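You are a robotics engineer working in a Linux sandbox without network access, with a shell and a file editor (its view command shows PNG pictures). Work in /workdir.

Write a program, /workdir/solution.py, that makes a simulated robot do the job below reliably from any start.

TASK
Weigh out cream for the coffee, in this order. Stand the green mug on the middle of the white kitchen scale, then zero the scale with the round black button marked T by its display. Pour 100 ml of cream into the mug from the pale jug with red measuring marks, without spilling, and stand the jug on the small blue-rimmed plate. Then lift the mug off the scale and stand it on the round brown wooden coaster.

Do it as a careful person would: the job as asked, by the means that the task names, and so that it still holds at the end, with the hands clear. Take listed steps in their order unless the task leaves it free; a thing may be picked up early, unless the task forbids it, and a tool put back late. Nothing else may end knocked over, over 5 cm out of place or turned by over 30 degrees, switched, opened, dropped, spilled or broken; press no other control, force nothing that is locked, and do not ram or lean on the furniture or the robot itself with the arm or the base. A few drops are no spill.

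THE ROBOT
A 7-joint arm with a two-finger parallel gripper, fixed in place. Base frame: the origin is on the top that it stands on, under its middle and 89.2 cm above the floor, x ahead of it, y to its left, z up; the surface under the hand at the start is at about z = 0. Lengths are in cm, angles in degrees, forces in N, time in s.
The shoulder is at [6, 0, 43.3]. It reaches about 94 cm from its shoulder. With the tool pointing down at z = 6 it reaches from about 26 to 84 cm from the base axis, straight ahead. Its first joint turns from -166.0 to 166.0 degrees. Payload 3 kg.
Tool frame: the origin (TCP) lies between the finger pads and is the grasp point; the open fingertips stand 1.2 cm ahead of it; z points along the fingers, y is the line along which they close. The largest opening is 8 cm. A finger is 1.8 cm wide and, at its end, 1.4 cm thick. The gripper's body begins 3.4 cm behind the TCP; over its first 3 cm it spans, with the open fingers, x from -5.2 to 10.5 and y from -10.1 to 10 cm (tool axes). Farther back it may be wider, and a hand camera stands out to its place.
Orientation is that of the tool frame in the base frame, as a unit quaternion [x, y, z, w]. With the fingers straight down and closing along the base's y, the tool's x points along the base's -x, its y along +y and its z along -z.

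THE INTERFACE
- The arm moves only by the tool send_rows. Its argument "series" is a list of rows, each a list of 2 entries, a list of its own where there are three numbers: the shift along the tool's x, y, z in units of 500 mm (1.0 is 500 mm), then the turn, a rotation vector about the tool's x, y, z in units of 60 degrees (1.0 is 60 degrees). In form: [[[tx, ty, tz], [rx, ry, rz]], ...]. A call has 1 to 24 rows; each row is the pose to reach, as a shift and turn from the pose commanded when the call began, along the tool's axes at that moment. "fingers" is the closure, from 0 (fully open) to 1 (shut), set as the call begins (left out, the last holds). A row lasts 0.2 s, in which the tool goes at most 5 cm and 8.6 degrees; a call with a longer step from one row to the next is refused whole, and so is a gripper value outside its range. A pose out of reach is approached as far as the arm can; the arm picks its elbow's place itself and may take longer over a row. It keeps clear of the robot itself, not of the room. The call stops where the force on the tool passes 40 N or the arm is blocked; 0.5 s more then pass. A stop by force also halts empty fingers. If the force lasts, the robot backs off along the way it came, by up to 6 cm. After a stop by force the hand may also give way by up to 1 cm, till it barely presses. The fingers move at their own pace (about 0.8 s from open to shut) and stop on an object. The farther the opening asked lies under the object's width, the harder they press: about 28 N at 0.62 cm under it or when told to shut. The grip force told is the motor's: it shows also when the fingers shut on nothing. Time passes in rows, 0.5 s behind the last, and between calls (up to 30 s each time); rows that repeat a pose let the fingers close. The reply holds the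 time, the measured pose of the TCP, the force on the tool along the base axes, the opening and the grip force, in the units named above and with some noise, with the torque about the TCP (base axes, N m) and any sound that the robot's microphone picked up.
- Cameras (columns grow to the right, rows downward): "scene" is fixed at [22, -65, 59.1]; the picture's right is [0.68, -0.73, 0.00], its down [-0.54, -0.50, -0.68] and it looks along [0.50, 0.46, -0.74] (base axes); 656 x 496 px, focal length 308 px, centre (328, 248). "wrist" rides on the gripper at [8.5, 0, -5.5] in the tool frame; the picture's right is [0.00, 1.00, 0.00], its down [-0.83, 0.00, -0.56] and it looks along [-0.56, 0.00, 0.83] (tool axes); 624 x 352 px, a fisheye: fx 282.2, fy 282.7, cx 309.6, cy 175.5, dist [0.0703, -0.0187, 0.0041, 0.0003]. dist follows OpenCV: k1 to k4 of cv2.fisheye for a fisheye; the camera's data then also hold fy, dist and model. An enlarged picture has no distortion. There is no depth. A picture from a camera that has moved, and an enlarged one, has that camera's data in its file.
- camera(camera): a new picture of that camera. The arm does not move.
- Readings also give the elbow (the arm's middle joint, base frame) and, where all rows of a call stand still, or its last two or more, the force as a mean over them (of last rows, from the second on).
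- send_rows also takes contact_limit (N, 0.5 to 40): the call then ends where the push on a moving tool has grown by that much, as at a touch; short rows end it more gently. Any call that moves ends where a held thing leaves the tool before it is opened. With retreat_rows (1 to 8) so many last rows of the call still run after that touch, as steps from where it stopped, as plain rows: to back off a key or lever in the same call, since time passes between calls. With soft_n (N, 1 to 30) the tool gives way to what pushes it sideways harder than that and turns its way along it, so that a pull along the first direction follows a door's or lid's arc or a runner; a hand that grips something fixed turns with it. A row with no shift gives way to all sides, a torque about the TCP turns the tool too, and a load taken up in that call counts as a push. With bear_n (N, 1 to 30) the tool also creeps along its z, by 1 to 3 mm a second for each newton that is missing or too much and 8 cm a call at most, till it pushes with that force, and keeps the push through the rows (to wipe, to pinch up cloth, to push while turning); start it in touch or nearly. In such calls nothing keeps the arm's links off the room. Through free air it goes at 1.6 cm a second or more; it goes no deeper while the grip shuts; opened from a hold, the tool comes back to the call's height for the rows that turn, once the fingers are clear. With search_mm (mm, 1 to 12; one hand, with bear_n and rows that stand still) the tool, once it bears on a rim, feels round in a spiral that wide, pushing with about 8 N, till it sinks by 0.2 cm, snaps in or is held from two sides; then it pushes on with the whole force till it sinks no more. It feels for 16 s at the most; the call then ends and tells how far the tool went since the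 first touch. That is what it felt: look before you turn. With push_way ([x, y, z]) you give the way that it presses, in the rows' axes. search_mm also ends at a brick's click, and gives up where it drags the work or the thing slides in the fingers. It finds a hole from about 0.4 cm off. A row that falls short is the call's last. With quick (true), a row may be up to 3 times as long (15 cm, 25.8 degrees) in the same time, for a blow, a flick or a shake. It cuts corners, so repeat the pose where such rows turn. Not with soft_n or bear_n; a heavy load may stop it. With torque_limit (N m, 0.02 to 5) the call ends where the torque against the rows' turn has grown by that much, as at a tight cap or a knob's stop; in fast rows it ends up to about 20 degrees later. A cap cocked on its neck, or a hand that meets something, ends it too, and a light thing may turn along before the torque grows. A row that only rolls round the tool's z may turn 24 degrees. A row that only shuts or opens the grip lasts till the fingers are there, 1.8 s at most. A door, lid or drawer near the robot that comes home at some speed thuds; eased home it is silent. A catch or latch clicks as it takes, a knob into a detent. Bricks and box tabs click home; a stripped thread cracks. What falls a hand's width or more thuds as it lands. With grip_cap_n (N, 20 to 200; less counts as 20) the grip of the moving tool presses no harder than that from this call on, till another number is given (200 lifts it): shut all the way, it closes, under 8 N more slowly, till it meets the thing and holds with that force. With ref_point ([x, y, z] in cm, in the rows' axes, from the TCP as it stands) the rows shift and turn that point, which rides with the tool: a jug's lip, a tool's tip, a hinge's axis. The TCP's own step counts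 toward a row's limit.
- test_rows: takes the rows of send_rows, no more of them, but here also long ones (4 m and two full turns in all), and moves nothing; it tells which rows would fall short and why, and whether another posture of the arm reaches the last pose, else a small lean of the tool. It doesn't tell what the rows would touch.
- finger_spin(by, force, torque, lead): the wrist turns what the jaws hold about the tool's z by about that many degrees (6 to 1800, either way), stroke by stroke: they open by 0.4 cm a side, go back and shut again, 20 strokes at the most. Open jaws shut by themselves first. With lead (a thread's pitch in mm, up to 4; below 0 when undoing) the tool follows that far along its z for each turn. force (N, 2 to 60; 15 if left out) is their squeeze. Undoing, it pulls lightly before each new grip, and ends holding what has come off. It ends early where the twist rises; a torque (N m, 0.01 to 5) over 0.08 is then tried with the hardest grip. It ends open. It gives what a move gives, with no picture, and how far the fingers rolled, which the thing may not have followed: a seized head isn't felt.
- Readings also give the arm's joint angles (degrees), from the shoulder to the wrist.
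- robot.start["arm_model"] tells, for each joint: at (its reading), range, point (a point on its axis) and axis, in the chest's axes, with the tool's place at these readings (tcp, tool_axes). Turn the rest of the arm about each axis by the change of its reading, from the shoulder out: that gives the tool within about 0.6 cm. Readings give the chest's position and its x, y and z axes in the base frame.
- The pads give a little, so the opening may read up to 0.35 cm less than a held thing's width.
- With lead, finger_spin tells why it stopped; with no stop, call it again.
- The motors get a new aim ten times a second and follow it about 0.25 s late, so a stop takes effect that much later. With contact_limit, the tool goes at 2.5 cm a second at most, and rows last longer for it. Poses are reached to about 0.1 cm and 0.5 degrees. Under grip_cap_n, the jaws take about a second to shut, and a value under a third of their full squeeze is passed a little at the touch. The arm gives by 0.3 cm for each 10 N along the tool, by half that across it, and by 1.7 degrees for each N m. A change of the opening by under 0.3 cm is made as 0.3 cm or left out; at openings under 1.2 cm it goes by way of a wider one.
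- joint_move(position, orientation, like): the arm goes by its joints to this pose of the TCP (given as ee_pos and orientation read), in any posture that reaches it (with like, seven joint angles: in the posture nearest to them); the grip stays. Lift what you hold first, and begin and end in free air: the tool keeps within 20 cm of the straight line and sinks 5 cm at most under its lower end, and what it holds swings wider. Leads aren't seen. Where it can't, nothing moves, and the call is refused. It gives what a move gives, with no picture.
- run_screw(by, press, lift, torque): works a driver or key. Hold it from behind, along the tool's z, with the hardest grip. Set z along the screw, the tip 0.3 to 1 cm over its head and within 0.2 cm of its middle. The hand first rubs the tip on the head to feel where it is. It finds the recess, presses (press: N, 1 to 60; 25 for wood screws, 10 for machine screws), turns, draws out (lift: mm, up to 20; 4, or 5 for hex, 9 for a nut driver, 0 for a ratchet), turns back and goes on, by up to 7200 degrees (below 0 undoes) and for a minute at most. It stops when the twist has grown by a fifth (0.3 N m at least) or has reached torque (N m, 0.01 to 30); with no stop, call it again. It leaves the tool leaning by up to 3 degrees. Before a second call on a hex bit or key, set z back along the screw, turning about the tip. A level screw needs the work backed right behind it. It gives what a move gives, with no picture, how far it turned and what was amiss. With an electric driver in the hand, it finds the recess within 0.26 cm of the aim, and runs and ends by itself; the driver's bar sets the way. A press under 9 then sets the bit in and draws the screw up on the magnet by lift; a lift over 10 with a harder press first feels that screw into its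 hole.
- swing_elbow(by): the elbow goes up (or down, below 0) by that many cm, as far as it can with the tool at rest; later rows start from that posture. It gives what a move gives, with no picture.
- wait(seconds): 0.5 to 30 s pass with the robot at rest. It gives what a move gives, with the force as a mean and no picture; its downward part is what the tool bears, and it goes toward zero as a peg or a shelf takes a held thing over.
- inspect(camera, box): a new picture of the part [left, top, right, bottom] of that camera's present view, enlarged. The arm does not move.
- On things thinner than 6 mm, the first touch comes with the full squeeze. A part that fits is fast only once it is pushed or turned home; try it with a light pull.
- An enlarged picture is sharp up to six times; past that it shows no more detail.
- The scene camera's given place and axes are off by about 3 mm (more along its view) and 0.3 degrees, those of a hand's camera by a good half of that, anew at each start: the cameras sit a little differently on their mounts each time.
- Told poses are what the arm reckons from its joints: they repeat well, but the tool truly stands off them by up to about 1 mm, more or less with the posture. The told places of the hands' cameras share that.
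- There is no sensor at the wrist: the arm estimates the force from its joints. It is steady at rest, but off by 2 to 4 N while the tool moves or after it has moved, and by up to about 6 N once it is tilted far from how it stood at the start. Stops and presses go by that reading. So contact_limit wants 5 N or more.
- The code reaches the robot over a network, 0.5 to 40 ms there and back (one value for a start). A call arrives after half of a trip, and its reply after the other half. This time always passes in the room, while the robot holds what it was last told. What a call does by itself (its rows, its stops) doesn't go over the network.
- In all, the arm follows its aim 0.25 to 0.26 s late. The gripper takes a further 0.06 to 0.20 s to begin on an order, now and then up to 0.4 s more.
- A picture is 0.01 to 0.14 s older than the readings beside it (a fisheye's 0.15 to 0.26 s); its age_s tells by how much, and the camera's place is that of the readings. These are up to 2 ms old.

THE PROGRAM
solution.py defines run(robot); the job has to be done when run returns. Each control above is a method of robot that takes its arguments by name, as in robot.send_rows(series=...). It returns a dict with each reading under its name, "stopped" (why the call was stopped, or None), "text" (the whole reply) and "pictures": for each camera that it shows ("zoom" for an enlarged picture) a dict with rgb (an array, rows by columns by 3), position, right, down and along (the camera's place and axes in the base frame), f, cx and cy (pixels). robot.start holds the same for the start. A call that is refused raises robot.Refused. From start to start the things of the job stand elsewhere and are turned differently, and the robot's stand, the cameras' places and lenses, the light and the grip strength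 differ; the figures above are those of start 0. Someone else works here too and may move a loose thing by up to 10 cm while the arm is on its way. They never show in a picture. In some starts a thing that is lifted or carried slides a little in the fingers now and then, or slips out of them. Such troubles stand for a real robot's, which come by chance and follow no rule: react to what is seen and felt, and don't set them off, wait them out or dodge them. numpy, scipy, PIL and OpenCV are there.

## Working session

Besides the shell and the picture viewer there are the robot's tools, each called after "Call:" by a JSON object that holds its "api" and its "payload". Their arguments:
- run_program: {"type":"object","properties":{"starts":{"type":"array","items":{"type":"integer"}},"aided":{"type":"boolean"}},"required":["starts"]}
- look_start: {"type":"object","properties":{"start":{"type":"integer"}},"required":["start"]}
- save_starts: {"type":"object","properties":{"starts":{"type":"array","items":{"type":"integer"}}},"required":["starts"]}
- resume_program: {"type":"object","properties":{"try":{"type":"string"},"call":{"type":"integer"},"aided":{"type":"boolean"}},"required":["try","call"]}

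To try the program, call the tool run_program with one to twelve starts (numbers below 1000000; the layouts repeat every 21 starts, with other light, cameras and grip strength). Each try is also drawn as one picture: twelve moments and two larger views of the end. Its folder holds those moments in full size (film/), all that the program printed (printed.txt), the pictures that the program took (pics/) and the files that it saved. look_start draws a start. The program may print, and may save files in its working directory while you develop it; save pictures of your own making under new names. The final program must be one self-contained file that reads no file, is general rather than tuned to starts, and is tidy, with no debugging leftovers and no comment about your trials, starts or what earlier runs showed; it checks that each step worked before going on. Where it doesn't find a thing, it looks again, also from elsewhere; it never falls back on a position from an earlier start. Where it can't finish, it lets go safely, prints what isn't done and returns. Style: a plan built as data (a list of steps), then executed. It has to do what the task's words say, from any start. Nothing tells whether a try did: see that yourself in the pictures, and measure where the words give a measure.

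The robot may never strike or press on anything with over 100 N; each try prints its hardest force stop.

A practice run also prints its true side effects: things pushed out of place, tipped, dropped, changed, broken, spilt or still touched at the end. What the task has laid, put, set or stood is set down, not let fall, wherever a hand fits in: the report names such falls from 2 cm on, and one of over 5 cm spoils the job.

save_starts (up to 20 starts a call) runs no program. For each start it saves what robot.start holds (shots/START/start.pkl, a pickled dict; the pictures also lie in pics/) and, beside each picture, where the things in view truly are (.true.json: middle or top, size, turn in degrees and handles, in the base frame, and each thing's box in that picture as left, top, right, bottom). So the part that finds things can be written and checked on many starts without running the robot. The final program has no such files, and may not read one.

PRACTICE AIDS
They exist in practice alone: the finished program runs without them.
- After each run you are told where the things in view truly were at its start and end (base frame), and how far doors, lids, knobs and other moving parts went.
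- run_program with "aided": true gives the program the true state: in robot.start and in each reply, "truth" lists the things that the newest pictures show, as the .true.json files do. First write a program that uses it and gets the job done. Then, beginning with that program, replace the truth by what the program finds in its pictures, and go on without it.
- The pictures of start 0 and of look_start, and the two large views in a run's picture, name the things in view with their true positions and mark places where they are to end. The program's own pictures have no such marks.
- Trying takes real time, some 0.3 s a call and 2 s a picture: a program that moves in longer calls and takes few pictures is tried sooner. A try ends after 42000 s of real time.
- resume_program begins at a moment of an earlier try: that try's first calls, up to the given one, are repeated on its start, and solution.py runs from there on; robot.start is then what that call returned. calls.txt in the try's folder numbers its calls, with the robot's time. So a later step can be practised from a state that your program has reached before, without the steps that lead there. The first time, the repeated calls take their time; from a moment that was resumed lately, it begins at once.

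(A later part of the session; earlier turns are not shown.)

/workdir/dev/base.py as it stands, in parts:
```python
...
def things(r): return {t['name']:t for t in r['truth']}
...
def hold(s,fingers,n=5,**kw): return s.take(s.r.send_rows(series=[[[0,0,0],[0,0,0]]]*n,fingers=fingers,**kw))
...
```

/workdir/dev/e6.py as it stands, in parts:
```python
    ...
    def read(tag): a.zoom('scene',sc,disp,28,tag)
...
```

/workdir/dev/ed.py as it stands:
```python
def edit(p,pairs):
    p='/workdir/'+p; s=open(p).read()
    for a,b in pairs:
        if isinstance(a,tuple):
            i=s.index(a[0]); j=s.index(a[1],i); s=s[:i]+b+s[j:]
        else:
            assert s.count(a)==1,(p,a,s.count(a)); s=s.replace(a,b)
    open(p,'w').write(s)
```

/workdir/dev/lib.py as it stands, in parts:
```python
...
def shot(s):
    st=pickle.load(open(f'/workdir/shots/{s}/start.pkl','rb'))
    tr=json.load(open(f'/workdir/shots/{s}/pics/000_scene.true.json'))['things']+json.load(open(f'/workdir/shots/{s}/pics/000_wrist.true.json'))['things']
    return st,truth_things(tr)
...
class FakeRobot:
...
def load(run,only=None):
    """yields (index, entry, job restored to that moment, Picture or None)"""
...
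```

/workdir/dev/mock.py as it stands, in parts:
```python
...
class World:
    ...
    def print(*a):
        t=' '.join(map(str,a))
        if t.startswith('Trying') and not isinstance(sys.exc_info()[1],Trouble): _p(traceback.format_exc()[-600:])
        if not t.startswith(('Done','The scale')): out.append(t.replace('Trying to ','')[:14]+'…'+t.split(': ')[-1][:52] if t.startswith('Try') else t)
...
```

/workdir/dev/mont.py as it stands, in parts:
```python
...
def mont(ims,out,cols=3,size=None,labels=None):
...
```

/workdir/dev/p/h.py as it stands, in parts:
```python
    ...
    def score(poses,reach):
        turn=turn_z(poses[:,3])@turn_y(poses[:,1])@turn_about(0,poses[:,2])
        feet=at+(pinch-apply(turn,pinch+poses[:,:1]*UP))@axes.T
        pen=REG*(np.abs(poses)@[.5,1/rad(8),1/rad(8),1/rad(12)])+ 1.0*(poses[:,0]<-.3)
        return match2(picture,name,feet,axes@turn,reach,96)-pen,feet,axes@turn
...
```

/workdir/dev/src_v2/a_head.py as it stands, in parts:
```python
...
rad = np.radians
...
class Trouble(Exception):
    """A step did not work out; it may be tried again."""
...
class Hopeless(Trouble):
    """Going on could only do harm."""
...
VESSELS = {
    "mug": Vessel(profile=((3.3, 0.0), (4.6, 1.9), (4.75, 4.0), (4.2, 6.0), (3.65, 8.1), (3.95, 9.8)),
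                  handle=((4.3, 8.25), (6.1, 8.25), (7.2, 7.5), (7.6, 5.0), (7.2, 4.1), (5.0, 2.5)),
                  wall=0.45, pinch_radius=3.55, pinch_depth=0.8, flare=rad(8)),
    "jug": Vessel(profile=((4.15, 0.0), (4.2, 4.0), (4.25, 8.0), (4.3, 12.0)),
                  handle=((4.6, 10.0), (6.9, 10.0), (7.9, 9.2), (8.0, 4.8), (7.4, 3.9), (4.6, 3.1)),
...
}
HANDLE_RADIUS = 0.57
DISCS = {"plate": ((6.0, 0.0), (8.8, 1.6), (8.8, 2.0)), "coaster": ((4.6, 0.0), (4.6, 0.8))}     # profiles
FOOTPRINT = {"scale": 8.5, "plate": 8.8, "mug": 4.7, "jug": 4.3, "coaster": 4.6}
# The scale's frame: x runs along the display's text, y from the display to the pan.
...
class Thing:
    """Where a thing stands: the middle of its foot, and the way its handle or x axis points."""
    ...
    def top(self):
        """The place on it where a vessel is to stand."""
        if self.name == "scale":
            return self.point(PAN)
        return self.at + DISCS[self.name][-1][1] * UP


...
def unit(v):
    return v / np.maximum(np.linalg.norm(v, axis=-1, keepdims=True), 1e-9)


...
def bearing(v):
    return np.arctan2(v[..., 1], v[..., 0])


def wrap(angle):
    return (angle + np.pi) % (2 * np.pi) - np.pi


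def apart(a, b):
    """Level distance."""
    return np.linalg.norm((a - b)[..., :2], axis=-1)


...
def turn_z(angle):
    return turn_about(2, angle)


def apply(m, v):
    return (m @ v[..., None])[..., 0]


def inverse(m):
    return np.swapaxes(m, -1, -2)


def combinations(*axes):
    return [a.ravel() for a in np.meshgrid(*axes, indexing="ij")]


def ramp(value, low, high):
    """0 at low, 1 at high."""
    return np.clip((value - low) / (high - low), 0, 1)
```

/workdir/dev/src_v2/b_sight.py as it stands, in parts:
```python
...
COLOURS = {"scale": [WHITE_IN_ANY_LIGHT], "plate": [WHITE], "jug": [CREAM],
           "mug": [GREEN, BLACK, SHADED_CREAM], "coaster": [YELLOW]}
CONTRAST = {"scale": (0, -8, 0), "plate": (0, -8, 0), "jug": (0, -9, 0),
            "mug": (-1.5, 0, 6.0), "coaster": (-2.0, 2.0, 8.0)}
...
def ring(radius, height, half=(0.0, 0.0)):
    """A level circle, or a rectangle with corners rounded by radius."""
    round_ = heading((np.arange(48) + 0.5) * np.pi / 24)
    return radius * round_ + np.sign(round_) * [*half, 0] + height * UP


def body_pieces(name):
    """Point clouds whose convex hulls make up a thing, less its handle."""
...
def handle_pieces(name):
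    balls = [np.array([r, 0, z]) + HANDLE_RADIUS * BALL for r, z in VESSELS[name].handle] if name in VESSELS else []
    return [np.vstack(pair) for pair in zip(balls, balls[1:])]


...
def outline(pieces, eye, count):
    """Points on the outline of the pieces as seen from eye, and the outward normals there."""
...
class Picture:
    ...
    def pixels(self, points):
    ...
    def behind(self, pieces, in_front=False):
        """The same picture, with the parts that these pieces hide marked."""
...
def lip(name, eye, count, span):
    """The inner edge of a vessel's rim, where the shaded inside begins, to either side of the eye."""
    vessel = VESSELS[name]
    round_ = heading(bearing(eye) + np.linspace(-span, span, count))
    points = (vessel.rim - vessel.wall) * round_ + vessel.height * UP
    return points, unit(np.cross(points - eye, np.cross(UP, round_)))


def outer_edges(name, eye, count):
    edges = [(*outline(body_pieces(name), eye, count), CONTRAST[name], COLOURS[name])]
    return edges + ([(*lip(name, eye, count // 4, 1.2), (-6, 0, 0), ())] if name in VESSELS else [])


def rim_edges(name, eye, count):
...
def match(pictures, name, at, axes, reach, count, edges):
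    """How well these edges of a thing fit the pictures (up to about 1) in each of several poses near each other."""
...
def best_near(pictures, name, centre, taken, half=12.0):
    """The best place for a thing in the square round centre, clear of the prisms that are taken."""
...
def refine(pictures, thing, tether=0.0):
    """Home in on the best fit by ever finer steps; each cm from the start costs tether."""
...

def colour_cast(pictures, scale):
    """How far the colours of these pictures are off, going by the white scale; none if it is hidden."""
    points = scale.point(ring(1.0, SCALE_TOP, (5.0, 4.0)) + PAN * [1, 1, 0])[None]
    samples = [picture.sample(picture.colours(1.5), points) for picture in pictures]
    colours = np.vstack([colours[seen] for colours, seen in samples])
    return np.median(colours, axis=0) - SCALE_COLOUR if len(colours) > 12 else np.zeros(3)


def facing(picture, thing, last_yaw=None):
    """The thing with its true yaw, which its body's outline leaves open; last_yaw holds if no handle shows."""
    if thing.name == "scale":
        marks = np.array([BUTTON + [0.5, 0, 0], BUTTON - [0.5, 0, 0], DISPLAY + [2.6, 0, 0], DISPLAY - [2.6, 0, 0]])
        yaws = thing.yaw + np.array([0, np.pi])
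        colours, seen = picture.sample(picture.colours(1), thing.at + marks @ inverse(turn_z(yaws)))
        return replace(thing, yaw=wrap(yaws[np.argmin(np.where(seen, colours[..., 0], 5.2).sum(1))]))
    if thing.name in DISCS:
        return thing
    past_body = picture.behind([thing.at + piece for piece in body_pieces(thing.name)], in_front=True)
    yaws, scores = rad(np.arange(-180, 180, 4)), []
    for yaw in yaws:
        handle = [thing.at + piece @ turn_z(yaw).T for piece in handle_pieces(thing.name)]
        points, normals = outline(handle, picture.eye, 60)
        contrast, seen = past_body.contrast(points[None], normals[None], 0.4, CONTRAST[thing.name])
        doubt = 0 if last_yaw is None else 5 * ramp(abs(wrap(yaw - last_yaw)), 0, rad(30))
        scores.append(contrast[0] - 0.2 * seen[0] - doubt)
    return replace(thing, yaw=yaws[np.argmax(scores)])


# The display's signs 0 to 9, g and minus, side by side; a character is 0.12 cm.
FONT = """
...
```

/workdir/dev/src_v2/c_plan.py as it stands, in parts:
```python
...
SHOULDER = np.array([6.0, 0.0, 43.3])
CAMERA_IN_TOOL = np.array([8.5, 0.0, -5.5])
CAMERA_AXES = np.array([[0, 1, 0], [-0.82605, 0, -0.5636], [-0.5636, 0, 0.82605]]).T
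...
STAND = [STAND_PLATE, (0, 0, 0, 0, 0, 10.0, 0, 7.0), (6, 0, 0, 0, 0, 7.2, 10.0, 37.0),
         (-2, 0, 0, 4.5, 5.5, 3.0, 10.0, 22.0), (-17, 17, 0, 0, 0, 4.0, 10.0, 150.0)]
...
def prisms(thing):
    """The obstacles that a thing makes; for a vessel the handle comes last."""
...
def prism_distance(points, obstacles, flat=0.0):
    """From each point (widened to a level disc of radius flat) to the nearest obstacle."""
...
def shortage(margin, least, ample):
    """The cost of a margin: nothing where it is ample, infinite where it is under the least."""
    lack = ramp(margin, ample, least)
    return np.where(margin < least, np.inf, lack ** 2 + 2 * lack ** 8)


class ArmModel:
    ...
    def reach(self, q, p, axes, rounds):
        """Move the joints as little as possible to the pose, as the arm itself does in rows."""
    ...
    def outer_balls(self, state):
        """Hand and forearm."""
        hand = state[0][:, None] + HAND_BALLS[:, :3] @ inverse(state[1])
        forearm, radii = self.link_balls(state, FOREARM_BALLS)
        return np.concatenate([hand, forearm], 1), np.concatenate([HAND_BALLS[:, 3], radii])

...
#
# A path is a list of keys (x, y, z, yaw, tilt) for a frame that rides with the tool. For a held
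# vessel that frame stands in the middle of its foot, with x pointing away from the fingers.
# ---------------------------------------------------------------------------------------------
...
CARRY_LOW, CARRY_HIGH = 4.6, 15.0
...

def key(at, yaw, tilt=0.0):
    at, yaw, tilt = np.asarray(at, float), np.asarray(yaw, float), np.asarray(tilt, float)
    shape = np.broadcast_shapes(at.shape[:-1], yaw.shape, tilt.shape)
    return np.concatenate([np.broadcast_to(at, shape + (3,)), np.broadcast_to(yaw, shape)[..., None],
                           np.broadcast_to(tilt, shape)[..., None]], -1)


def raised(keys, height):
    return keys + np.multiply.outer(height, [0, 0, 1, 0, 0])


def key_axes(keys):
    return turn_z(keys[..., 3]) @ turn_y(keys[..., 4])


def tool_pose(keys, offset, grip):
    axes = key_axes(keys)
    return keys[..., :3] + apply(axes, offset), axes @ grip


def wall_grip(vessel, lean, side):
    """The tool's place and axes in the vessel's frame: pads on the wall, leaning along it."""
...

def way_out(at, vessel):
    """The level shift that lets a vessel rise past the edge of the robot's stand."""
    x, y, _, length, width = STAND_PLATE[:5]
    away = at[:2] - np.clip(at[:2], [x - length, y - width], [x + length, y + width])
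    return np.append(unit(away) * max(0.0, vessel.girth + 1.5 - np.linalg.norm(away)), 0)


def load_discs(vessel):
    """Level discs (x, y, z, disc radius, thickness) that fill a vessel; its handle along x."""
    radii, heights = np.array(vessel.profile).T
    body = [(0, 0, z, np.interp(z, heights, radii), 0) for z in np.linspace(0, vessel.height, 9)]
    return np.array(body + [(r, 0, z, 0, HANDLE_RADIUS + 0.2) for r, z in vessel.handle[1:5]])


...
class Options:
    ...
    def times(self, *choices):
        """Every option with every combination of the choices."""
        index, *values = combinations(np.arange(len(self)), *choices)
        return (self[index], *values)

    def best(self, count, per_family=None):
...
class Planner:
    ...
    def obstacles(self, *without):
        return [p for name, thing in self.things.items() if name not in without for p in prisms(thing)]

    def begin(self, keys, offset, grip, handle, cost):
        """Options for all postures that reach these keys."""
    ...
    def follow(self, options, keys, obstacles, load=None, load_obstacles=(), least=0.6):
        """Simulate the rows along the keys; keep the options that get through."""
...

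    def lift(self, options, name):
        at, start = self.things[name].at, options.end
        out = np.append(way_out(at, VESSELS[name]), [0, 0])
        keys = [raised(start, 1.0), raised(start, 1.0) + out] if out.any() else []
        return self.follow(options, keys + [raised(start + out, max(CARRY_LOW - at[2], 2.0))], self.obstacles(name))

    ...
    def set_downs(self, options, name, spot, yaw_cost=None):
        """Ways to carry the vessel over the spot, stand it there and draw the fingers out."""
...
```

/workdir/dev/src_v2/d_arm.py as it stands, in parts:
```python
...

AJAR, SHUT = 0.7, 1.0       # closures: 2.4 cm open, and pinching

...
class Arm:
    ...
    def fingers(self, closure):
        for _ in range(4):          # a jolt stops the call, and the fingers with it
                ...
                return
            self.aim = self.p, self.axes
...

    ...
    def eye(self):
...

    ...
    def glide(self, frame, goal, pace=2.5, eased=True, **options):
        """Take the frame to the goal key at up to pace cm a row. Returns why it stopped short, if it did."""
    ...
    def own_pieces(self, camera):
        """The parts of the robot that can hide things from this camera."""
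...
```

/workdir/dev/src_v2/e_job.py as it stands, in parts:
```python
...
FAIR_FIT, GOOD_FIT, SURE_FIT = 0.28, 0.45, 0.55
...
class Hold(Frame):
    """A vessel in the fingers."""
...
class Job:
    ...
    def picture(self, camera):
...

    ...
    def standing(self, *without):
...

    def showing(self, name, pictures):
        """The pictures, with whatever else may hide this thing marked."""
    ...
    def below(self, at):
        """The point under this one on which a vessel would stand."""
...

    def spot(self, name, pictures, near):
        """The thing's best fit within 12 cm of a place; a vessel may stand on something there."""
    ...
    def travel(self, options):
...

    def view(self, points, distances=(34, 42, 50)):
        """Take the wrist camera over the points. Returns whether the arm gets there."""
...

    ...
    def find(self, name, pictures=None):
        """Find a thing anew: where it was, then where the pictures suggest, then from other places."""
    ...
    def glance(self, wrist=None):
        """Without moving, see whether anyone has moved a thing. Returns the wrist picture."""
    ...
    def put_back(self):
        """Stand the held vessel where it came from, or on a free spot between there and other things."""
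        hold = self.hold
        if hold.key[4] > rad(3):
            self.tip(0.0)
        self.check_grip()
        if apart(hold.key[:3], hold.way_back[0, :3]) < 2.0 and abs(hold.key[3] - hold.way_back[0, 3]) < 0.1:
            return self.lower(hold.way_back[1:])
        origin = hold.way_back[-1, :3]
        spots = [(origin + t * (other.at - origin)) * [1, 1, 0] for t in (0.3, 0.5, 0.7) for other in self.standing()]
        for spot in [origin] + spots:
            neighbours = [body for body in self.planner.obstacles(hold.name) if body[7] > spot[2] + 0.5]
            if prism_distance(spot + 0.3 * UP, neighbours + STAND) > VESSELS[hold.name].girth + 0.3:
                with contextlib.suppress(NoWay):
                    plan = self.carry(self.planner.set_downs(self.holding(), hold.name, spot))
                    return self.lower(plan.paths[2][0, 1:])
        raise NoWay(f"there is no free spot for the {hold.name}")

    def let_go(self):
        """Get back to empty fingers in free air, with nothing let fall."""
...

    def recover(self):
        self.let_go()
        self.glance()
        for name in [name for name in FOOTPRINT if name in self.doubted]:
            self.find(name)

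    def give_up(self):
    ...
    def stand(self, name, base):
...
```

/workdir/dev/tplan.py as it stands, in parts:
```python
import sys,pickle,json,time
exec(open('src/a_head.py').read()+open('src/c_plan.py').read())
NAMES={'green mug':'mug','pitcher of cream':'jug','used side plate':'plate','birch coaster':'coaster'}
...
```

```bash
cd /workdir; export OPENBLAS_NUM_THREADS=1; cat > dev/drop2d.py <<'P'
import numpy as np
def sim(profile,com,gyr,H,vx,mu,step=1.8,w0=0):
    pr=np.array(profile); z=np.linspace(0,pr[-1,1],30); r=np.interp(z,pr[:,1],pr[:,0])
    poly=np.vstack([np.c_[pr[:,0],pr[:,1]],np.c_[-pr[::-1,0],pr[::-1,1]]])-[0,com]
    X=np.arange(-7,3,.1); n=len(X); p=np.c_[X,np.full(n,H+com)]; v=np.tile([vx,0.],(n,1)); th=np.zeros(n); w=np.full(n,w0*1.)
    k=4e5; c=2*np.sqrt(k)*.7; dt=1e-4; mx=np.zeros(n)
    a,b=poly,np.roll(poly,-1,0); e=b-a; L=np.linalg.norm(e,axis=1); t=e/L[:,None]; N=np.c_[t[:,1],-t[:,0]]
    for it in range(9000):
        cs,sn=np.cos(th)[:,None],np.sin(th)[:,None]
        R=np.stack([cs*poly[:,0]-sn*poly[:,1],sn*poly[:,0]+cs*poly[:,1]],-1); P=p[:,None]+R
        dtop=step-P[...,1]; dside=P[...,0]; ins=(dtop>0)&(dside>0)
        d1=np.where(ins,np.minimum(dtop,dside),0); n1=np.where((dtop<dside)[...,None],[0,1.],[-1.,0])
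        d0=np.maximum(-P[...,1],0); n0=np.broadcast_to([0,1.],n1.shape)
        rc=np.array([0,step])-p; loc=np.stack([cs[:,0]*rc[:,0]+sn[:,0]*rc[:,1],-sn[:,0]*rc[:,0]+cs[:,0]*rc[:,1]],-1)
        s=((loc[:,None]-a)*t).sum(-1); dd=-((loc[:,None]-a)*N).sum(-1); dd=np.where((s>0)&(s<L)&(dd>0)&(dd<.35),dd,9); j=dd.argmin(1); d2=dd.min(1); d2=np.where(d2<9,d2,0)
        nn=-N[j]; n2=np.stack([cs[:,0]*nn[:,0]-sn[:,0]*nn[:,1],sn[:,0]*nn[:,0]+cs[:,0]*nn[:,1]],-1)
        D=np.concatenate([d0,d1,d2[:,None]],1); NN=np.concatenate([n0,n1,n2[:,None]],1); RR=np.concatenate([R,R,rc[:,None]],1)
        V=v[:,None]+w[:,None,None]*np.stack([-RR[...,1],RR[...,0]],-1); vn=(V*NN).sum(-1); T=np.stack([-NN[...,1],NN[...,0]],-1); vt=(V*T).sum(-1)
        fn=np.where(D>0,np.maximum(k*D-c*vn,0),0); ft=-np.clip(1500*vt,-mu*fn,mu*fn); F=fn[...,None]*NN+ft[...,None]*T
        v+=dt*(F.sum(1)+[0,-981]); w+=dt*(RR[...,0]*F[...,1]-RR[...,1]*F[...,0]).sum(1)/gyr**2; p+=dt*v; th+=dt*w
    tip=np.abs(th)>.9; lean=(np.abs(th)>.1)&~tip
    return 'tip %.1f cm (fwd %.1f) lean %.1f cm'%(tip.sum()*.1,(tip&(th<0)).sum()*.1,lean.sum()*.1)
mug=((3.3,0),(4.6,1.9),(4.75,4),(4.2,6),(3.65,8.1),(3.95,9.8)); jug=((4.15,0),(4.3,12))
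for name,pr,com,g in (('mug',mug,4.3,3.9),('jug',jug,5.,4.2)):
  for H in (4.6,3.6,3.0,2.4):
    print(name,H,' | '.join('v%d: '%vx+sim(pr,com,g,H,vx,.6) for vx in (12,3,-12)),flush=True)
P
timeout 550 python3 dev/drop2d.py
```

```text
mug 4.6 v12: tip 3.8 cm (fwd 0.0) lean 0.2 cm | v3: tip 4.1 cm (fwd 0.0) lean 0.1 cm | v-12: tip 4.4 cm (fwd 0.0) lean 0.0 cm
mug 3.6 v12: tip 3.5 cm (fwd 0.0) lean 0.4 cm | v3: tip 3.9 cm (fwd 0.0) lean 0.3 cm | v-12: tip 4.3 cm (fwd 0.0) lean 0.0 cm
mug 3.0 v12: tip 3.3 cm (fwd 0.0) lean 0.7 cm | v3: tip 3.6 cm (fwd 0.0) lean 0.6 cm | v-12: tip 4.2 cm (fwd 0.0) lean 0.1 cm
mug 2.4 v12: tip 3.0 cm (fwd 0.0) lean 0.9 cm | v3: tip 3.3 cm (fwd 0.0) lean 0.8 cm | v-12: tip 4.0 cm (fwd 0.0) lean 0.1 cm
jug 4.6 v12: tip 2.3 cm (fwd 0.0) lean 2.5 cm | v3: tip 2.9 cm (fwd 0.0) lean 2.1 cm | v-12: tip 4.0 cm (fwd 0.0) lean 1.4 cm
jug 3.6 v12: tip 1.9 cm (fwd 0.0) lean 2.7 cm | v3: tip 2.4 cm (fwd 0.0) lean 2.5 cm | v-12: tip 3.4 cm (fwd 0.0) lean 1.9 cm
jug 3.0 v12: tip 1.6 cm (fwd 0.0) lean 2.9 cm | v3: tip 2.1 cm (fwd 0.0) lean 2.6 cm | v-12: tip 3.1 cm (fwd 0.0) lean 2.1 cm
jug 2.4 v12: tip 1.3 cm (fwd 0.0) lean 3.0 cm | v3: tip 1.7 cm (fwd 0.0) lean 2.9 cm | v-12: tip 2.6 cm (fwd 0.0) lean 2.5 cm
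```

```bash
cd /workdir; export OPENBLAS_NUM_THREADS=1; ls runs/021_start210/pics | head -5; cat runs/021_start210/pics/059_wrist*.json | head -c 600; echo; python3 - <<'P'
exec(open('dev/ed.py').read())
edit('src/b_sight.py',[
("""    edges = [(*outline(body_pieces(name), eye, count), CONTRAST[name], COLOURS[name])]
    return edges + ([(*lip(name, eye, count // 4, 1.2), (-6, 0, 0), ())] if name in VESSELS else [])
""","""    edges = [(*outline(body_pieces(name), eye, count), CONTRAST[name], COLOURS[name])]
    mouth_shows = name in VESSELS and eye[2] > VESSELS[name].height + 0.15 * np.hypot(*eye[:2])
    return edges + ([(*lip(name, eye, count // 4, 1.2), (-6, 0, 0), ())] if mouth_shows else [])
"""),
('''def colour_cast(pictures, scale):''','''def belly_shift(keys):
    """From the mug's foot to the middle of its widest part, on which it rests when it lies."""
    return key(max(VESSELS["mug"].profile)[1] * key_axes(keys)[..., 2], 0.0)


def match_lying(pictures, bellies, reach, count):
    keys = bellies - belly_shift(bellies)
    return match(pictures, "mug", keys[:, :3], key_axes(keys), reach, count, outer_edges)


def refine_lying(pictures, lying):
    """Home in on the key of the mug as it lies on its side. Returns the key and its score."""
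    steps = np.stack(combinations(*[np.arange(-1, 2)] * 5), 1) * [1, 1, 0.7, rad(8), rad(8)]
    belly = lying + belly_shift(lying)
    for size in (0.8, 0.6, 0.5, 0.4, 0.3, 0.2, 0.12):
        bellies = belly + size * steps
        scores = match_lying(pictures, bellies, max(size, 0.2), 120)
        odd = ramp(np.abs(bellies[:, 2] - 5.5), 1.2, 4.0) + ramp(np.abs(bellies[:, 4] - rad(92)), rad(15), rad(70))
        belly = bellies[np.argmax(scores - odd)]
    return belly - belly_shift(belly), np.max(scores - odd)


def best_lying(pictures, centre, half=12.0):
    """The key and score of the best fit of a mug on its side in the square round centre."""
    x, y = combinations(*[np.arange(-half, half + 0.1, 1.0)] * 2)
    at, fits = np.stack([centre[0] + x, centre[1] + y, 5.3 + 0 * x], 1), []
    for yaw in rad(np.arange(0, 360, 15)):
        bellies = key(at, yaw, rad(92))
        scores = match_lying(pictures, bellies, 1.0, 48)
        fits.append((scores.max(), bellies[scores.argmax()]))
    likeliest = [belly for _, belly in sorted(fits, key=lambda fit: -fit[0])[:6]]
    return max((refine_lying(pictures, belly - belly_shift(belly)) for belly in likeliest), key=lambda fit: fit[1])


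def colour_cast(pictures, scale):'''),
])
P
cat > dev/t19.py <<'P'
exec(open('/workdir/dev/lib.py').read())
st,T=shot(0); D='/workdir/runs/021_start210/pics/'
def pic(n):
    d=json.load(open(D+n+'.json')); d['rgb']=cv2.imread(D+n+'.png')[...,::-1].copy(); p=Picture(d)
    if 'wrist' in n:
        a=Arm(FakeRobot(st)); a.axes=p.axes@CAMERA_AXES.T; a.p=p.eye-a.axes@CAMERA_IN_TOOL; a.gap=2.4; p=p.behind(a.own_pieces('wrist')[-4:])
    return p
ims=[];lab=[]
for names in (['059_wrist'],['071_wrist'],['087_wrist'],['102_wrist'],['056_wrist'],['059_wrist','057_scene'],['071_wrist','069_scene'],['059_wrist','063_wrist'],['059_wrist','071_wrist','063_wrist']):
    P=[pic(n) for n in names]; t=time.time(); k,s=best_lying(P,np.array([43,-18,0.])); t=time.time()-t
    up=max(refine(P,best_near(P,'mug',np.array([43,-18,z]),STAND)).score for z in (0,1.8))
    print(names,'belly',(k+belly_shift(k))[:3].round(2),'mouth',(k[:3]+9.8*key_axes(k)[:,2]).round(1),np.degrees(k[3:]).round(),'lying %.2f standing %.2f  %.1fs'%(s,up,t))
    p=P[-1]; im=cv2.resize(p.rgb[...,::-1],None,fx=3,fy=3,interpolation=cv2.INTER_CUBIC); Pt,_=outline([k[:3]+b@key_axes(k).T for b in body_pieces('mug')],p.eye,70)
    U=(p.pixels(Pt)+.5)*3
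    for u in U: cv2.circle(im,tuple(u.astype(int).tolist()),2,(255,0,255),-1)
    c=U.mean(0).astype(int); h=int(np.ptp(U,axis=0).max()*.8); ims.append(im[max(c[1]-h,0):c[1]+h,max(c[0]-h,0):c[0]+h]); lab.append(names[-1])
mont(ims,'/workdir/dev/m.png',5,(220,220),lab)
P
python3 dev/t19.py
```

```text
000_scene.json
000_scene.png
000_wrist.json
000_wrist.png
001_scene.json
{"position": [32.04, -18.22, 42.92], "right": [-0.4971, 0.8677, -0.0001], "down": [0.7915, 0.4536, 0.4095], "along": [0.3554, 0.2035, -0.9123], "f": 282.2, "cx": 309.6, "cy": 175.5, "fy": 282.7, "dist": [0.0703, -0.0187, 0.0041, 0.0003], "model": "fisheye", "age_s": 0.24}
['059_wrist'] belly [ 38.   -13.8    4.32] mouth [ 40.8 -18.9   4.5] [299.  88.] lying 0.72 standing 0.50  0.5s
['071_wrist'] belly [ 38.3  -14.22   4.32] mouth [ 41.1 -19.3   4.8] [299.  85.] lying 0.75 standing 0.40  0.5s
['087_wrist'] belly [ 38.4  -14.4    4.32] mouth [ 41.2 -19.5   4.8] [299.  85.] lying 0.72 standing 0.35  0.5s
['102_wrist'] belly [ 37.8  -13.8    4.54] mouth [ 40.5 -18.9   4.6] [298.  89.] lying 0.71 standing 0.48  0.5s
['056_wrist'] belly [ 39.6  -15.5    5.22] mouth [ 36.3 -10.8   4.5] [125.  97.] lying 0.63 standing 0.43  0.6s
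['059_wrist', '057_scene'] belly [ 38.   -14.     4.59] mouth [ 40.6 -19.1   5.5] [297.  81.] lying 0.73 standing 0.42  1.0s
['071_wrist', '069_scene'] belly [ 38.28 -14.     5.16] mouth [ 41.  -19.    6.2] [299.  79.] lying 0.76 standing 0.37  0.9s
['059_wrist', '063_wrist'] belly [ 38.2  -14.     4.61] mouth [ 40.9 -19.1   5.3] [298.  83.] lying 0.65 standing 0.34  1.0s
['059_wrist', '071_wrist', '063_wrist'] belly [ 38.18 -14.12   4.52] mouth [ 41.  -19.1   5.3] [299.  82.] lying 0.71 standing 0.32  1.6s
```

View /workdir/dev/m.png

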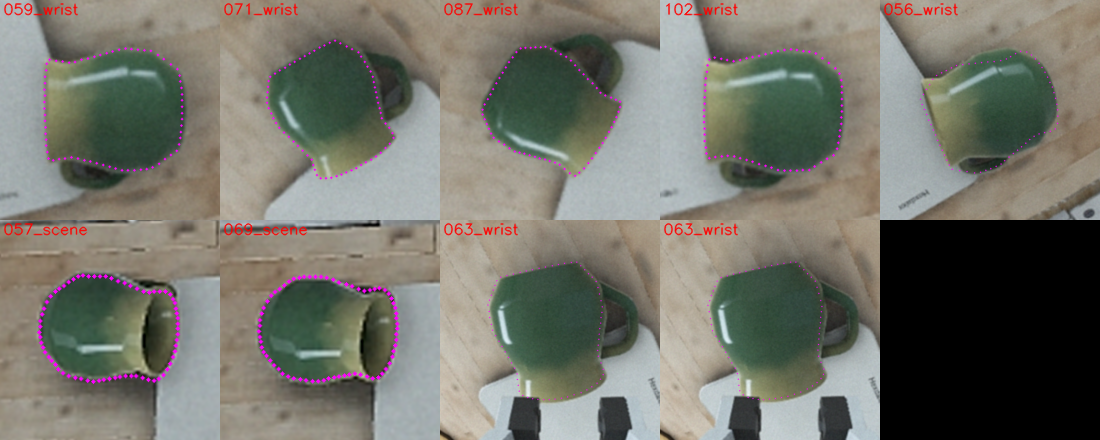

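```bash
cd /workdir; export OPENBLAS_NUM_THREADS=1; python3 - <<'P'
exec(open('dev/ed.py').read())
s=open('src/b_sight.py').read()
a=s.index('def belly_shift(keys):'); b=s.index('def colour_cast(')
s=s[:a]+'''def match_lying(pictures, keys, reach, count):
    return match(pictures, "mug", keys[:, :3] - BELLY * key_axes(keys)[..., 2], key_axes(keys), reach, count, outer_edges)


def at_rest(lying, bases):
    """The lying mug's key with the height and tilt at which the table and the bases would bear it."""
    keys = key(lying[:3] * [1, 1, 0], lying[3], rad(np.arange(70, 116, 2)))
    radii, heights = np.array(VESSELS["mug"].profile).T
    skin = np.vstack([ring(np.interp(z, heights, radii), z - BELLY) for z in np.linspace(0, heights[-1], 11)])
    points = keys[:, None, :3] + skin @ inverse(key_axes(keys))
    floors = [base.top[2] * (prism_distance(points * [1, 1, 0], prisms(base)) == 0) for base in bases]
    keys[:, 2] = (np.max(floors, 0) - points[..., 2]).max(1)
    return keys[np.argmin(keys[:, 2] + 0.5 * np.cos(keys[:, 4]))]


def refine_lying(pictures, lying, bases):
    """Home in on the key of the lying mug. Returns the key and its score."""
    steps = np.stack(combinations(*[np.arange(-1, 2)] * 5), 1) * [1, 1, 0.7, rad(8), rad(8)]
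    for size in (0.8, 0.6, 0.5, 0.4, 0.3, 0.2, 0.12):
        keys = lying + size * steps
        scores = match_lying(pictures, keys, max(size, 0.2), 120) - np.abs(keys - at_rest(lying, bases)) @ [0, 0, 0.05, 0, 0.4]
        lying = keys[scores.argmax()]
    return lying, scores.max()


def best_lying(pictures, centre, bases, half=12.0):
    """The key and score of the best fit of a mug on its side in the square round centre."""
    x, y = combinations(*[np.arange(-half, half + 0.1, 1.0)] * 2)
    at, fits = np.stack([centre[0] + x, centre[1] + y, 5.3 + 0 * x], 1), []
    for sector in rad(np.arange(0, 360, 15)).reshape(8, 3):
        keys = [key(at, yaw, rad(92)) for yaw in sector]
        scores = np.concatenate([match_lying(pictures, same_yaw, 1.0, 48) for same_yaw in keys])
        fits.append(refine_lying(pictures, at_rest(np.vstack(keys)[scores.argmax()], bases), bases))
    return max(fits, key=lambda fit: fit[1])


'''+s[b:]
a=s.index('    past_body = picture.behind(')
b=s.index("# The display's signs")
s=s[:a]+'''    return replace(thing, yaw=handle_bearing(picture, thing.name, thing.at, np.eye(3), last_yaw))


def handle_bearing(picture, name, at, axes, last=None):
    """Which way the handle points in the frame (at, axes) of a vessel's body."""
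    past_body = picture.behind([at + piece @ axes.T for piece in body_pieces(name)], in_front=True)
    bearings, scores = rad(np.arange(-180, 180, 4)), []
    for angle in bearings:
        handle = [at + piece @ (axes @ turn_z(angle)).T for piece in handle_pieces(name)]
        points, normals = outline(handle, picture.eye, 60)
        contrast, seen = past_body.contrast(points[None], normals[None], 0.4, CONTRAST[name])
        doubt = 0 if last is None else 5 * ramp(abs(wrap(angle - last)), 0, rad(30))
        scores.append(contrast[0] - 0.2 * seen[0] - doubt)
    return bearings[np.argmax(scores)]


'''+s[b:]
open('src/b_sight.py','w').write(s)

s=open('src/c_plan.py').read()
a=s.index('def key(at, yaw'); b=s.index('def tool_pose(')
keys=s[a:b]; s=s[:a]+s[b:]
open('src/c_plan.py','w').write(s)
keys=keys.replace('''def key(at, yaw, tilt=0.0):
''','''def key(at, yaw, tilt=0.0):
    """The pose of a frame as (x, y, z, yaw, tilt); its z axis tilts toward the yaw."""
''')
s=open('src/a_head.py').read().rstrip('\n')+'\n\n\n'+keys.rstrip('\n')+'\n'
s=s.replace('HANDLE_RADIUS = 0.57\n','HANDLE_RADIUS = 0.57\nBELLY = 4.0                 # height of the mug\'s widest part; a lying mug is placed by the middle of that\n')
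open('src/a_head.py','w').write(s)

edit('src/c_plan.py',[
("""# A path is a list of keys (x, y, z, yaw, tilt) for a frame that rides with the tool. For a held
# vessel that frame stands in the middle of its foot, with x pointing away from the fingers.""",
"""# A path is a list of keys for a frame that rides with the tool. For a held vessel that frame
# stands in the middle of its foot; if it was picked up standing, x points away from the fingers."""),
('''def way_out(at, vessel):''','''def righting_path(lying):
    """Keys for a lying mug's frame: high before its mouth, before it, at it, lifted, turned upright."""
    axis = key(key_axes(lying)[:, 2], 0.0)
    foot = lying - BELLY * axis
    before, upright = foot + 5.5 * axis, key([*lying[:2], CARRY_LOW], lying[3])
    return np.array([raised(before, 14), before, foot, raised(foot, 2.5), upright])


def way_out(at, vessel):'''),
('''    def lift(self, options, name):''','''    def rightings(self, lying, handle):
        """Ways to pinch the lying mug's wall at one side of its mouth, and to turn it upright."""
        rounds, leans = np.arange(50, 111, 15), np.array([24, 33, 42, 48])
        round_, lean, side = combinations(rad([*rounds, *-rounds]), rad([*leans, *-leans]), [-1, 1])
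        offset, grip = wall_grip(VESSELS["mug"], lean, side)
        cost = 1.2 * (lean / rad(33)) ** 2 + shortage(np.abs(wrap(round_ + np.pi - handle)), rad(45), rad(80))
        path = righting_path(lying)[:, None]
        options = self.begin(path[0] + 0 * cost[:, None], apply(turn_z(round_), offset), turn_z(round_) @ grip, handle, cost)
        options = options[np.isfinite(options.cost)]
        return self.follow(options, np.repeat(path[1:], len(options), 1), self.obstacles("mug"), least=0.2)

    def lift(self, options, name):'''),
])
edit('src/d_arm.py',[("AJAR, SHUT = 0.7, 1.0       # closures: 2.4 cm open, and pinching","WIDE, AJAR, SHUT = 0.58, 0.7, 1.0       # closures: 3.4 and 2.4 cm open, and pinching")])
edit('src/e_job.py',[
('''        if hold.key[4] > rad(3):
            self.tip(0.0)
''','''        if hold.key[4] > rad(3) and hold.name == "jug":
            self.tip(0.0)
        elif hold.key[4] > rad(3):
            self.arm.follow(hold, [key(hold.key[:3], hold.key[3])], 1.5)
'''),
('''    def recover(self):
        self.let_go()
        self.glance()
        for name in [name for name in FOOTPRINT if name in self.doubted]:
            self.find(name)
''','''    def right_mug(self):
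        """See whether the mug has fallen on its side. If so, pick it up and stand it on the scale."""
        arm, near, bases = self.arm, self.things["mug"].at, self.standing(*VESSELS)
        if not self.view(near + ring(FOOTPRINT["mug"], VESSELS["mug"].height + 0.5)[::6]):
            return
        pictures = self.showing("mug", [self.picture("wrist"), self.picture("scene")])
        lying, score = best_lying(pictures, near, bases)
        if score < max(SURE_FIT, self.spot("mug", pictures, near).score + 0.1):
            return
        if self.grams:
            raise Hopeless("the mug has fallen over and the cream is spilled")
        print("The mug lies on its side.")
        self.things["mug"] = Thing("mug", self.below(lying[:3]))
        handle = handle_bearing(pictures[0], "mug", righting_path(lying)[2, :3], key_axes(lying))
        arm.fingers(WIDE)
        _, frame = self.travel(self.set_downs(self.planner.rightings(lying, handle), "mug", "scale").best(12, 1))
        arm.follow(frame, righting_path(lying)[1:2], 1.5)
        closer, score = refine_lying(pictures + self.showing("mug", [self.picture("wrist")]), lying, bases)
        if score < GOOD_FIT or apart(closer, lying) > 1.2:
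            raise Trouble("the lying mug is no longer where it was")
        path = righting_path(closer)
        blocked = arm.glide(frame, path[1], 0.8) or arm.glide(frame, path[2], 0.8, contact_limit=8)
        if not blocked:
            arm.fingers(SHUT)
        if blocked or not arm.pinches_wall:
            arm.fingers(WIDE)
            arm.follow(frame, path[1:2], 0.8)
            raise Trouble("the fingers did not get the lying mug's wall")
        pan = key(self.things["scale"].top, closer[3])
        self.hold = Hold(frame.key, frame.offset, frame.grip, "mug", handle, np.array([raised(pan, 2.8), pan]))
        arm.follow(self.hold, path[3:], 1.2)
        self.stand("mug", "scale")

    def recover(self):
        self.let_go()
        self.glance()
        for name in FOOTPRINT:
            if name == "mug" and name in self.doubted:
                self.right_mug()
            if name in self.doubted:
                self.find(name)
'''),
])
s=open('dev/t19.py').read()
s=s.replace("k,s=best_lying(P,np.array([43,-18,0.]))","k,s=best_lying(P,np.array([43,-18,0.]),[Thing('scale',np.array([44.9,-26.1,0]),rad(-45))]); B=k; k=righting_path(k)[2]").replace("(k+belly_shift(k))[:3].round(2)","B[:3].round(2),'handle %.0f'%np.degrees(handle_bearing(P[0],'mug',k[:3],key_axes(k)))")
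open('dev/t19.py','w').write(s)
P
sh dev/build.sh; python3 dev/t19.py
cat > dev/t20.py <<'P'
exec(open('/workdir/dev/lib.py').read())
rng=np.random.default_rng(int(sys.argv[1])); ok=n=0
for L in map(int,sys.argv[2].split(',')):
    st,T=shot(L); j=Job(FakeRobot(st)); j.things.update(T); out=[]
    d=unit((T['scale'].top-T['mug'].at)*[1,1,0])
    for k in range(5):
        at=T['scale'].top-d*rng.uniform(3,15)+[*rng.normal(size=2)*1.5,0]; yaw=bearing(d)+(np.pi if k>=3 else 0)+rng.normal()*.6
        ly=at_rest(key(at,yaw,1.6),j.standing(*VESSELS)); t=time.time(); o=j.planner.rightings(ly,rng.choice([-1,1])*rad(65)); p=j.set_downs(o,'mug','scale') if len(o) else o
        rel=np.degrees(wrap(yaw-bearing(at-SHOULDER))); n+=1; ok+=len(p)>0
        out.append('%4.0f/%3.0f:%s'%(rel,np.degrees(ly[4]),'%4.1f'%p.cost.min() if len(p) else ' -%d-'%len(o)))
    print(L,' '.join(out),flush=True)
print(ok,n)
P
(python3 dev/t20.py 0 0,1,2,4,5,6,7,8,9,10 > /tmp/a.txt 2>&1 &); python3 dev/t20.py 1 11,12,13,14,15,16,17,18,19,20; sleep 5; cat /tmp/a.txt
```

```text
1720 lines
['059_wrist'] belly [ 37.92 -14.1    4.84] handle 72 mouth [ 40.6 -19.2   5.6] [298.  82.] lying 0.69 standing 0.50  0.7s
['071_wrist'] belly [ 38.3  -14.12   4.81] handle 72 mouth [ 41.1 -19.1   5.6] [299.  82.] lying 0.72 standing 0.40  0.7s
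['087_wrist'] belly [ 38.4  -14.48   4.84] handle 76 mouth [ 41.3 -19.4   5.8] [300.  81.] lying 0.68 standing 0.35  0.7s
['102_wrist'] belly [ 37.8 -14.    4.9] handle 72 mouth [ 40.4 -19.1   5.7] [297.  82.] lying 0.68 standing 0.48  0.6s
['056_wrist'] belly [ 38.08 -14.     4.84] handle 72 mouth [ 40.7 -19.1   5.6] [297.  82.] lying 0.74 standing 0.43  0.7s
['059_wrist', '057_scene'] belly [ 37.88 -14.12   4.77] handle 72 mouth [ 40.6 -19.2   5.6] [299.  82.] lying 0.71 standing 0.42  1.1s
['071_wrist', '069_scene'] belly [ 38.3  -14.     5.16] handle 68 mouth [ 41.  -19.    6.2] [298.  80.] lying 0.72 standing 0.37  1.2s
['059_wrist', '063_wrist'] belly [ 38.2  -14.     4.69] handle 68 mouth [ 41.  -19.    5.5] [299.  82.] lying 0.64 standing 0.34  1.3s
['059_wrist', '071_wrist', '063_wrist'] belly [ 38.2  -14.     4.77] handle 68 mouth [ 41.  -19.    5.6] [299.  82.] lying 0.69 standing 0.32  1.9s
11  -51/ 98: 3.6    5/ 96: 4.9  -32/ 98: -0-  164/104: 4.5  164/104: 4.5
12  -67/ 98: -0-   21/ 98: -0-  -34/ 92: -0-  127/106: 4.9  123/114: -0-
13  -29/ 90: 2.6  -74/ 82: 1.4  -48/ 98: 4.3   99/ 98: 1.1  134/102: -0-
14  -69/ 82: 1.3  -18/ 98: 4.0  -28/ 80: 1.4  156/ 98: -0-  149/104: 4.2
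15  -79/ 98: 3.3 -118/ 98: 3.7  -86/ 92: 2.9   57/ 98: 1.7  115/102: 3.0
16  159/ 70: 1.1 -123/ 94: 1.8  146/ 98: 2.1  -13/104: -0-   -2/ 98: -0-
17  -32/ 94: -0-  -36/ 98: -0-  -20/ 80: 1.9  107/ 98: 2.0  135/ 98: 1.7
18  -62/ 74: 1.2  -55/ 84: 0.9  -76/ 98: 3.0  116/112: -0-   80/ 98: 0.8
19  -16/ 98: 6.9  -70/ 98: -0-  -15/ 80:14.4  168/106: -0-  179/100: -0-
20  -12/ 82: 2.1   39/ 82: 1.5  -35/ 78: 1.0  143/104: 2.5 -177/100: 4.1
35 50
/workdir/src/c_plan.py:390: RuntimeWarning: invalid value encountered in multiply
  options = self.begin(path[0] + 0 * cost[:, None], apply(turn_z(round_), offset), turn_z(round_) @ grip, handle, cost)
0  -36/ 74: 2.1  -69/ 82: 1.4 -122/ 98: 4.3  131/108: -0- -169/100: 4.3
1  -83/ 94: 4.4  -99/ 98: -0-  -38/ 98: -0-  175/114: -0-  135/104: 3.9
2   11/ 82: 2.8  -26/ 82: 1.5  -19/ 98: -0- -159/ 98: 3.8 -170/114: -0-
4 -173/ 98: 5.0  120/ 94: 1.7  173/ 84: 2.7  -56/110: -0-   46/ 98: -0-
5  -77/ 98: 2.7 -107/ 96: 2.2  -60/ 98: 3.9  148/106: 4.5  127/106: 2.7
6  -20/ 98: 2.1  -37/ 98: 4.6  -87/ 98: 2.6   98/ 98: 1.6  155/110: -0-
7    3/ 94: 4.1  -24/ 80: 1.5  -94/ 98: 2.4  152/104: 3.8   94/102: 2.7
8  -39/ 98: 5.6   -3/100: 3.3  -34/ 90: 2.4  136/ 98: 3.3   41/ 98: 3.1
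9    6/ 98: -0-   28/ 82: 2.0  -60/ 98: 3.9  117/ 98: 1.5  139/114: -0-
10  -53/ 86: 1.1   17/ 96: 4.8  -45/100: -0-  113/ 98: 2.0  172/102: -0-
37 50/workdir/src/c_plan.py:390: RuntimeWarning: invalid value encountered in multiply
  options = self.begin(path[0] + 0 * cost[:, None], apply(turn_z(round_), offset), turn_z(round_) @ grip, handle, cost)
```

```bash
cd /workdir; export OPENBLAS_NUM_THREADS=1; cat > dev/t21.py <<'P'
exec(open('/workdir/dev/lib.py').read())
rng=np.random.default_rng(1)
for L in (11,12,13,14,15,16,17,18,19):
    st,T=shot(L); j=Job(FakeRobot(st)); j.things.update(T); P=j.planner
    d=unit((T['scale'].top-T['mug'].at)*[1,1,0])
    for k in range(5):
        at=T['scale'].top-d*rng.uniform(3,15)+[*rng.normal(size=2)*1.5,0]; yaw=bearing(d)+(np.pi if k>=3 else 0)+rng.normal()*.6
        ly=at_rest(key(at,yaw,1.6),j.standing(*VESSELS)); h=rng.choice([-1,1])*rad(65)
        if len(P.rightings(ly,h)): continue
        out=[]
        for lean0 in (42,48,55):
            round_, lean, side = combinations(rad([*range(35,111,15),*range(-110,-34,15)]), rad([lean0,-lean0]), [-1, 1])
            ok=np.abs(wrap(round_+np.pi-h))>rad(45); round_,lean,side=round_[ok],lean[ok],side[ok]
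            offset, grip = wall_grip(VESSELS["mug"], lean, side); path=righting_path(ly)
            o=P.begin(np.tile(path[0],(len(lean),1)),apply(turn_z(round_), offset), turn_z(round_) @ grip,h,0*lean); ns=[len(o)]
            for kk in path[1:]:
                o2=P.follow(o,[np.tile(kk,(len(o),1))],P.obstacles('mug'),least=.2) if len(o) else o
                if len(o) and not len(o2):
                    q,miss,s=P.model.reach(o.q,*tool_pose(np.tile(kk,(len(o),1)),o.offset,o.grip),12); c,r=P.model.outer_balls(s); cl=(np.minimum(prism_distance(c,P.obstacles('mug')),c[...,2])-r); i=np.argmax(cl.min(1)-9*(miss>.1))
                    ns.append('ball%d %.1f miss %.1f q6 %.0f q4 %.0f'%(cl[i].argmin(),cl[i].min(),miss[i],*np.degrees(q[i,[5,3]]))); break
                o=o2; ns.append(len(o))
            out.append(ns)
        print(L,'r %.0f rel %.0f tilt %.0f'%(np.hypot(*at[:2]),np.degrees(wrap(yaw-bearing(at-SHOULDER))),np.degrees(ly[4])),out)
P
python3 dev/t21.py 2>&1 | grep -v -i warn
```

```text
  options = self.begin(path[0] + 0 * cost[:, None], apply(turn_z(round_), offset), turn_z(round_) @ grip, handle, cost)
11 r 58 rel -32 tilt 98 [[12, 'ball4 5.3 miss 5.7 q6 119 q4 6'], [20, 6, 6, 6, 'ball10 11.9 miss 25.5 q6 44 q4 137'], [33, 12, 12, 12, 'ball17 8.4 miss 6.6 q6 38 q4 135']]
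12 r 40 rel -67 tilt 98 [[105, 'ball24 23.1 miss inf q6 162 q4 6'], [105, 3, 3, 3, 'ball17 9.4 miss 0.0 q6 21 q4 152'], [101, 6, 6, 6, 'ball17 8.6 miss 0.1 q6 32 q4 158']]
12 r 50 rel 21 tilt 98 [[51, 12, 12, 12, 'ball17 10.3 miss 7.5 q6 41 q4 149'], [51, 15, 15, 15, 'ball1 10.5 miss inf q6 32 q4 148'], [53, 24, 24, 24, 1]]
12 r 49 rel -34 tilt 92 [[74, 12, 9, 9, 'ball1 10.6 miss 5.1 q6 28 q4 145'], [72, 18, 12, 12, 'ball17 10.6 miss 5.8 q6 22 q4 141'], [71, 27, 24, 24, 'ball17 8.6 miss 0.0 q6 50 q4 154']]
12 r 46 rel 123 tilt 114 [[56, 'ball10 -1.2 miss 0.0 q6 88 q4 133'], [53, 'ball10 -0.8 miss 0.0 q6 48 q4 135'], [49, 'ball16 -0.5 miss 0.0 q6 40 q4 133']]
13 r 39 rel 134 tilt 102 [[54, 'ball4 0.9 miss 0.0 q6 50 q4 152'], [50, 'ball16 1.4 miss 0.0 q6 79 q4 150'], [45, 'ball1 1.7 miss 0.0 q6 -15 q4 153']]
14 r 42 rel 156 tilt 98 [[28, 'ball16 1.6 miss 0.0 q6 54 q4 155'], [28, 'ball1 2.2 miss 0.0 q6 49 q4 155'], [32, 'ball1 2.1 miss 0.0 q6 44 q4 156']]
16 r 58 rel -13 tilt 104 [[0, 0, 0, 0, 0], [0, 0, 0, 0, 0], [0, 0, 0, 0, 0]]
16 r 65 rel -2 tilt 98 [[0, 0, 0, 0, 0], [0, 0, 0, 0, 0], [0, 0, 0, 0, 0]]
17 r 58 rel -32 tilt 94 [[46, 9, 9, 9, 'ball17 10.3 miss 0.4 q6 22 q4 129'], [46, 27, 24, 24, 'ball1 10.8 miss 0.0 q6 -32 q4 147'], [54, 27, 24, 24, 1]]
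17 r 61 rel -36 tilt 98 [[13, 'ball19 3.4 miss 11.0 q6 127 q4 32'], [20, 'ball4 -1.2 miss 0.0 q6 98 q4 38'], [29, 6, 6, 6, 'ball17 9.3 miss 7.7 q6 34 q4 130']]
18 r 49 rel 116 tilt 112 [[57, 'ball10 -0.6 miss 0.0 q6 83 q4 126'], [56, 'ball10 -0.3 miss 0.0 q6 76 q4 129'], [49, 'ball24 18.3 miss inf q6 170 q4 6']]
19 r 28 rel -70 tilt 98 [[104, 'ball16 -0.4 miss 0.0 q6 54 q4 133'], [104, 3, 3, 3, 'ball17 9.4 miss 0.0 q6 -23 q4 144'], [104, 9, 9, 9, 'ball16 12.1 miss 0.0 q6 56 q4 167']]
19 r 34 rel 168 tilt 106 [[8, 'ball22 -10.2 miss 0.0 q6 87 q4 128'], [7, 'ball22 -11.0 miss 0.0 q6 91 q4 125'], [5, 'ball22 -11.7 miss 0.0 q6 96 q4 121']]
19 r 38 rel 179 tilt 100 [[11, 'ball22 -7.4 miss 0.0 q6 82 q4 136'], [11, 'ball22 -8.3 miss 0.0 q6 85 q4 133'], [8, 'ball22 -9.2 miss 0.0 q6 89 q4 130']]
```

```bash
cd /workdir; export OPENBLAS_NUM_THREADS=1; python3 - <<'P'
exec(open('dev/ed.py').read())
edit('src/c_plan.py',[
(('def righting_path(lying):','def way_out(at, vessel):'),'''def lying_grasp(lying):
    """Keys for a lying mug's frame: high before its mouth, before it, at it, and lifted."""
    axis = key(key_axes(lying)[:, 2], 0.0)
    foot = lying - BELLY * axis
    return np.array([raised(foot + 4.5 * axis, 14), foot + 4.5 * axis, foot, raised(foot, 2.5)])


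'''),
(('    def rightings(self, lying, handle):','    def lift(self, options, name):'),'''    def rightings(self, lying, handle):
        """Ways to pinch the lying mug's wall at one side of its mouth, and to turn it upright."""
        rounds, leans = np.arange(50, 111, 15), np.array([24, 33, 42, 48, 54])
        round_, lean, side = combinations(rad([*rounds, *-rounds]), rad([*leans, *-leans]), [-1, 1])
        offset, grip = wall_grip(VESSELS["mug"], lean, side)
        cost = 1.2 * (lean / rad(33)) ** 2 + shortage(np.abs(wrap(round_ + np.pi - handle)), rad(45), rad(80))
        keys, obstacles = lying_grasp(lying)[:, None], self.obstacles("mug")
        options = self.begin(np.repeat(keys[0], len(cost), 0), apply(turn_z(round_), offset), turn_z(round_) @ grip,
                             handle, cost)
        options = options[np.isfinite(options.cost)]
        options = self.follow(options, np.repeat(keys[1:], len(options), 1), obstacles, least=0.2)
        options, turn = options.times(rad(np.arange(-135, 136, 45)))
        return self.follow(replace(options, cost=options.cost + 0.4 * np.abs(turn)),
                           [key([*lying[:2], CARRY_LOW], lying[3] + turn)], obstacles,
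                           load_discs(VESSELS["mug"]), [p for p in obstacles if p[7] > 3] + STAND)

'''),
])
P
grep -n -A3 "def way_out\|def lift" src/c_plan.py | head -30; cat dev/ed.py
```

```text
219:def way_out(at, vessel):
220-    """The level shift that lets a vessel rise past the edge of the robot's stand."""
221-    x, y, _, length, width = STAND_PLATE[:5]
222-    away = at[:2] - np.clip(at[:2], [x - length, y - width], [x + length, y + width])
--
398:    def lift(self, options, name):
399-        at, start = self.things[name].at, options.end
400-        out = np.append(way_out(at, VESSELS[name]), [0, 0])
401-        keys = [raised(start, 1.0), raised(start, 1.0) + out] if out.any() else []
def edit(p,pairs):
    p='/workdir/'+p; s=open(p).read()
    for a,b in pairs:
        if isinstance(a,tuple):
            i=s.index(a[0]); j=s.index(a[1],i); s=s[:i]+b+s[j:]
        else:
            assert s.count(a)==1,(p,a,s.count(a)); s=s.replace(a,b)
    open(p,'w').write(s)
```

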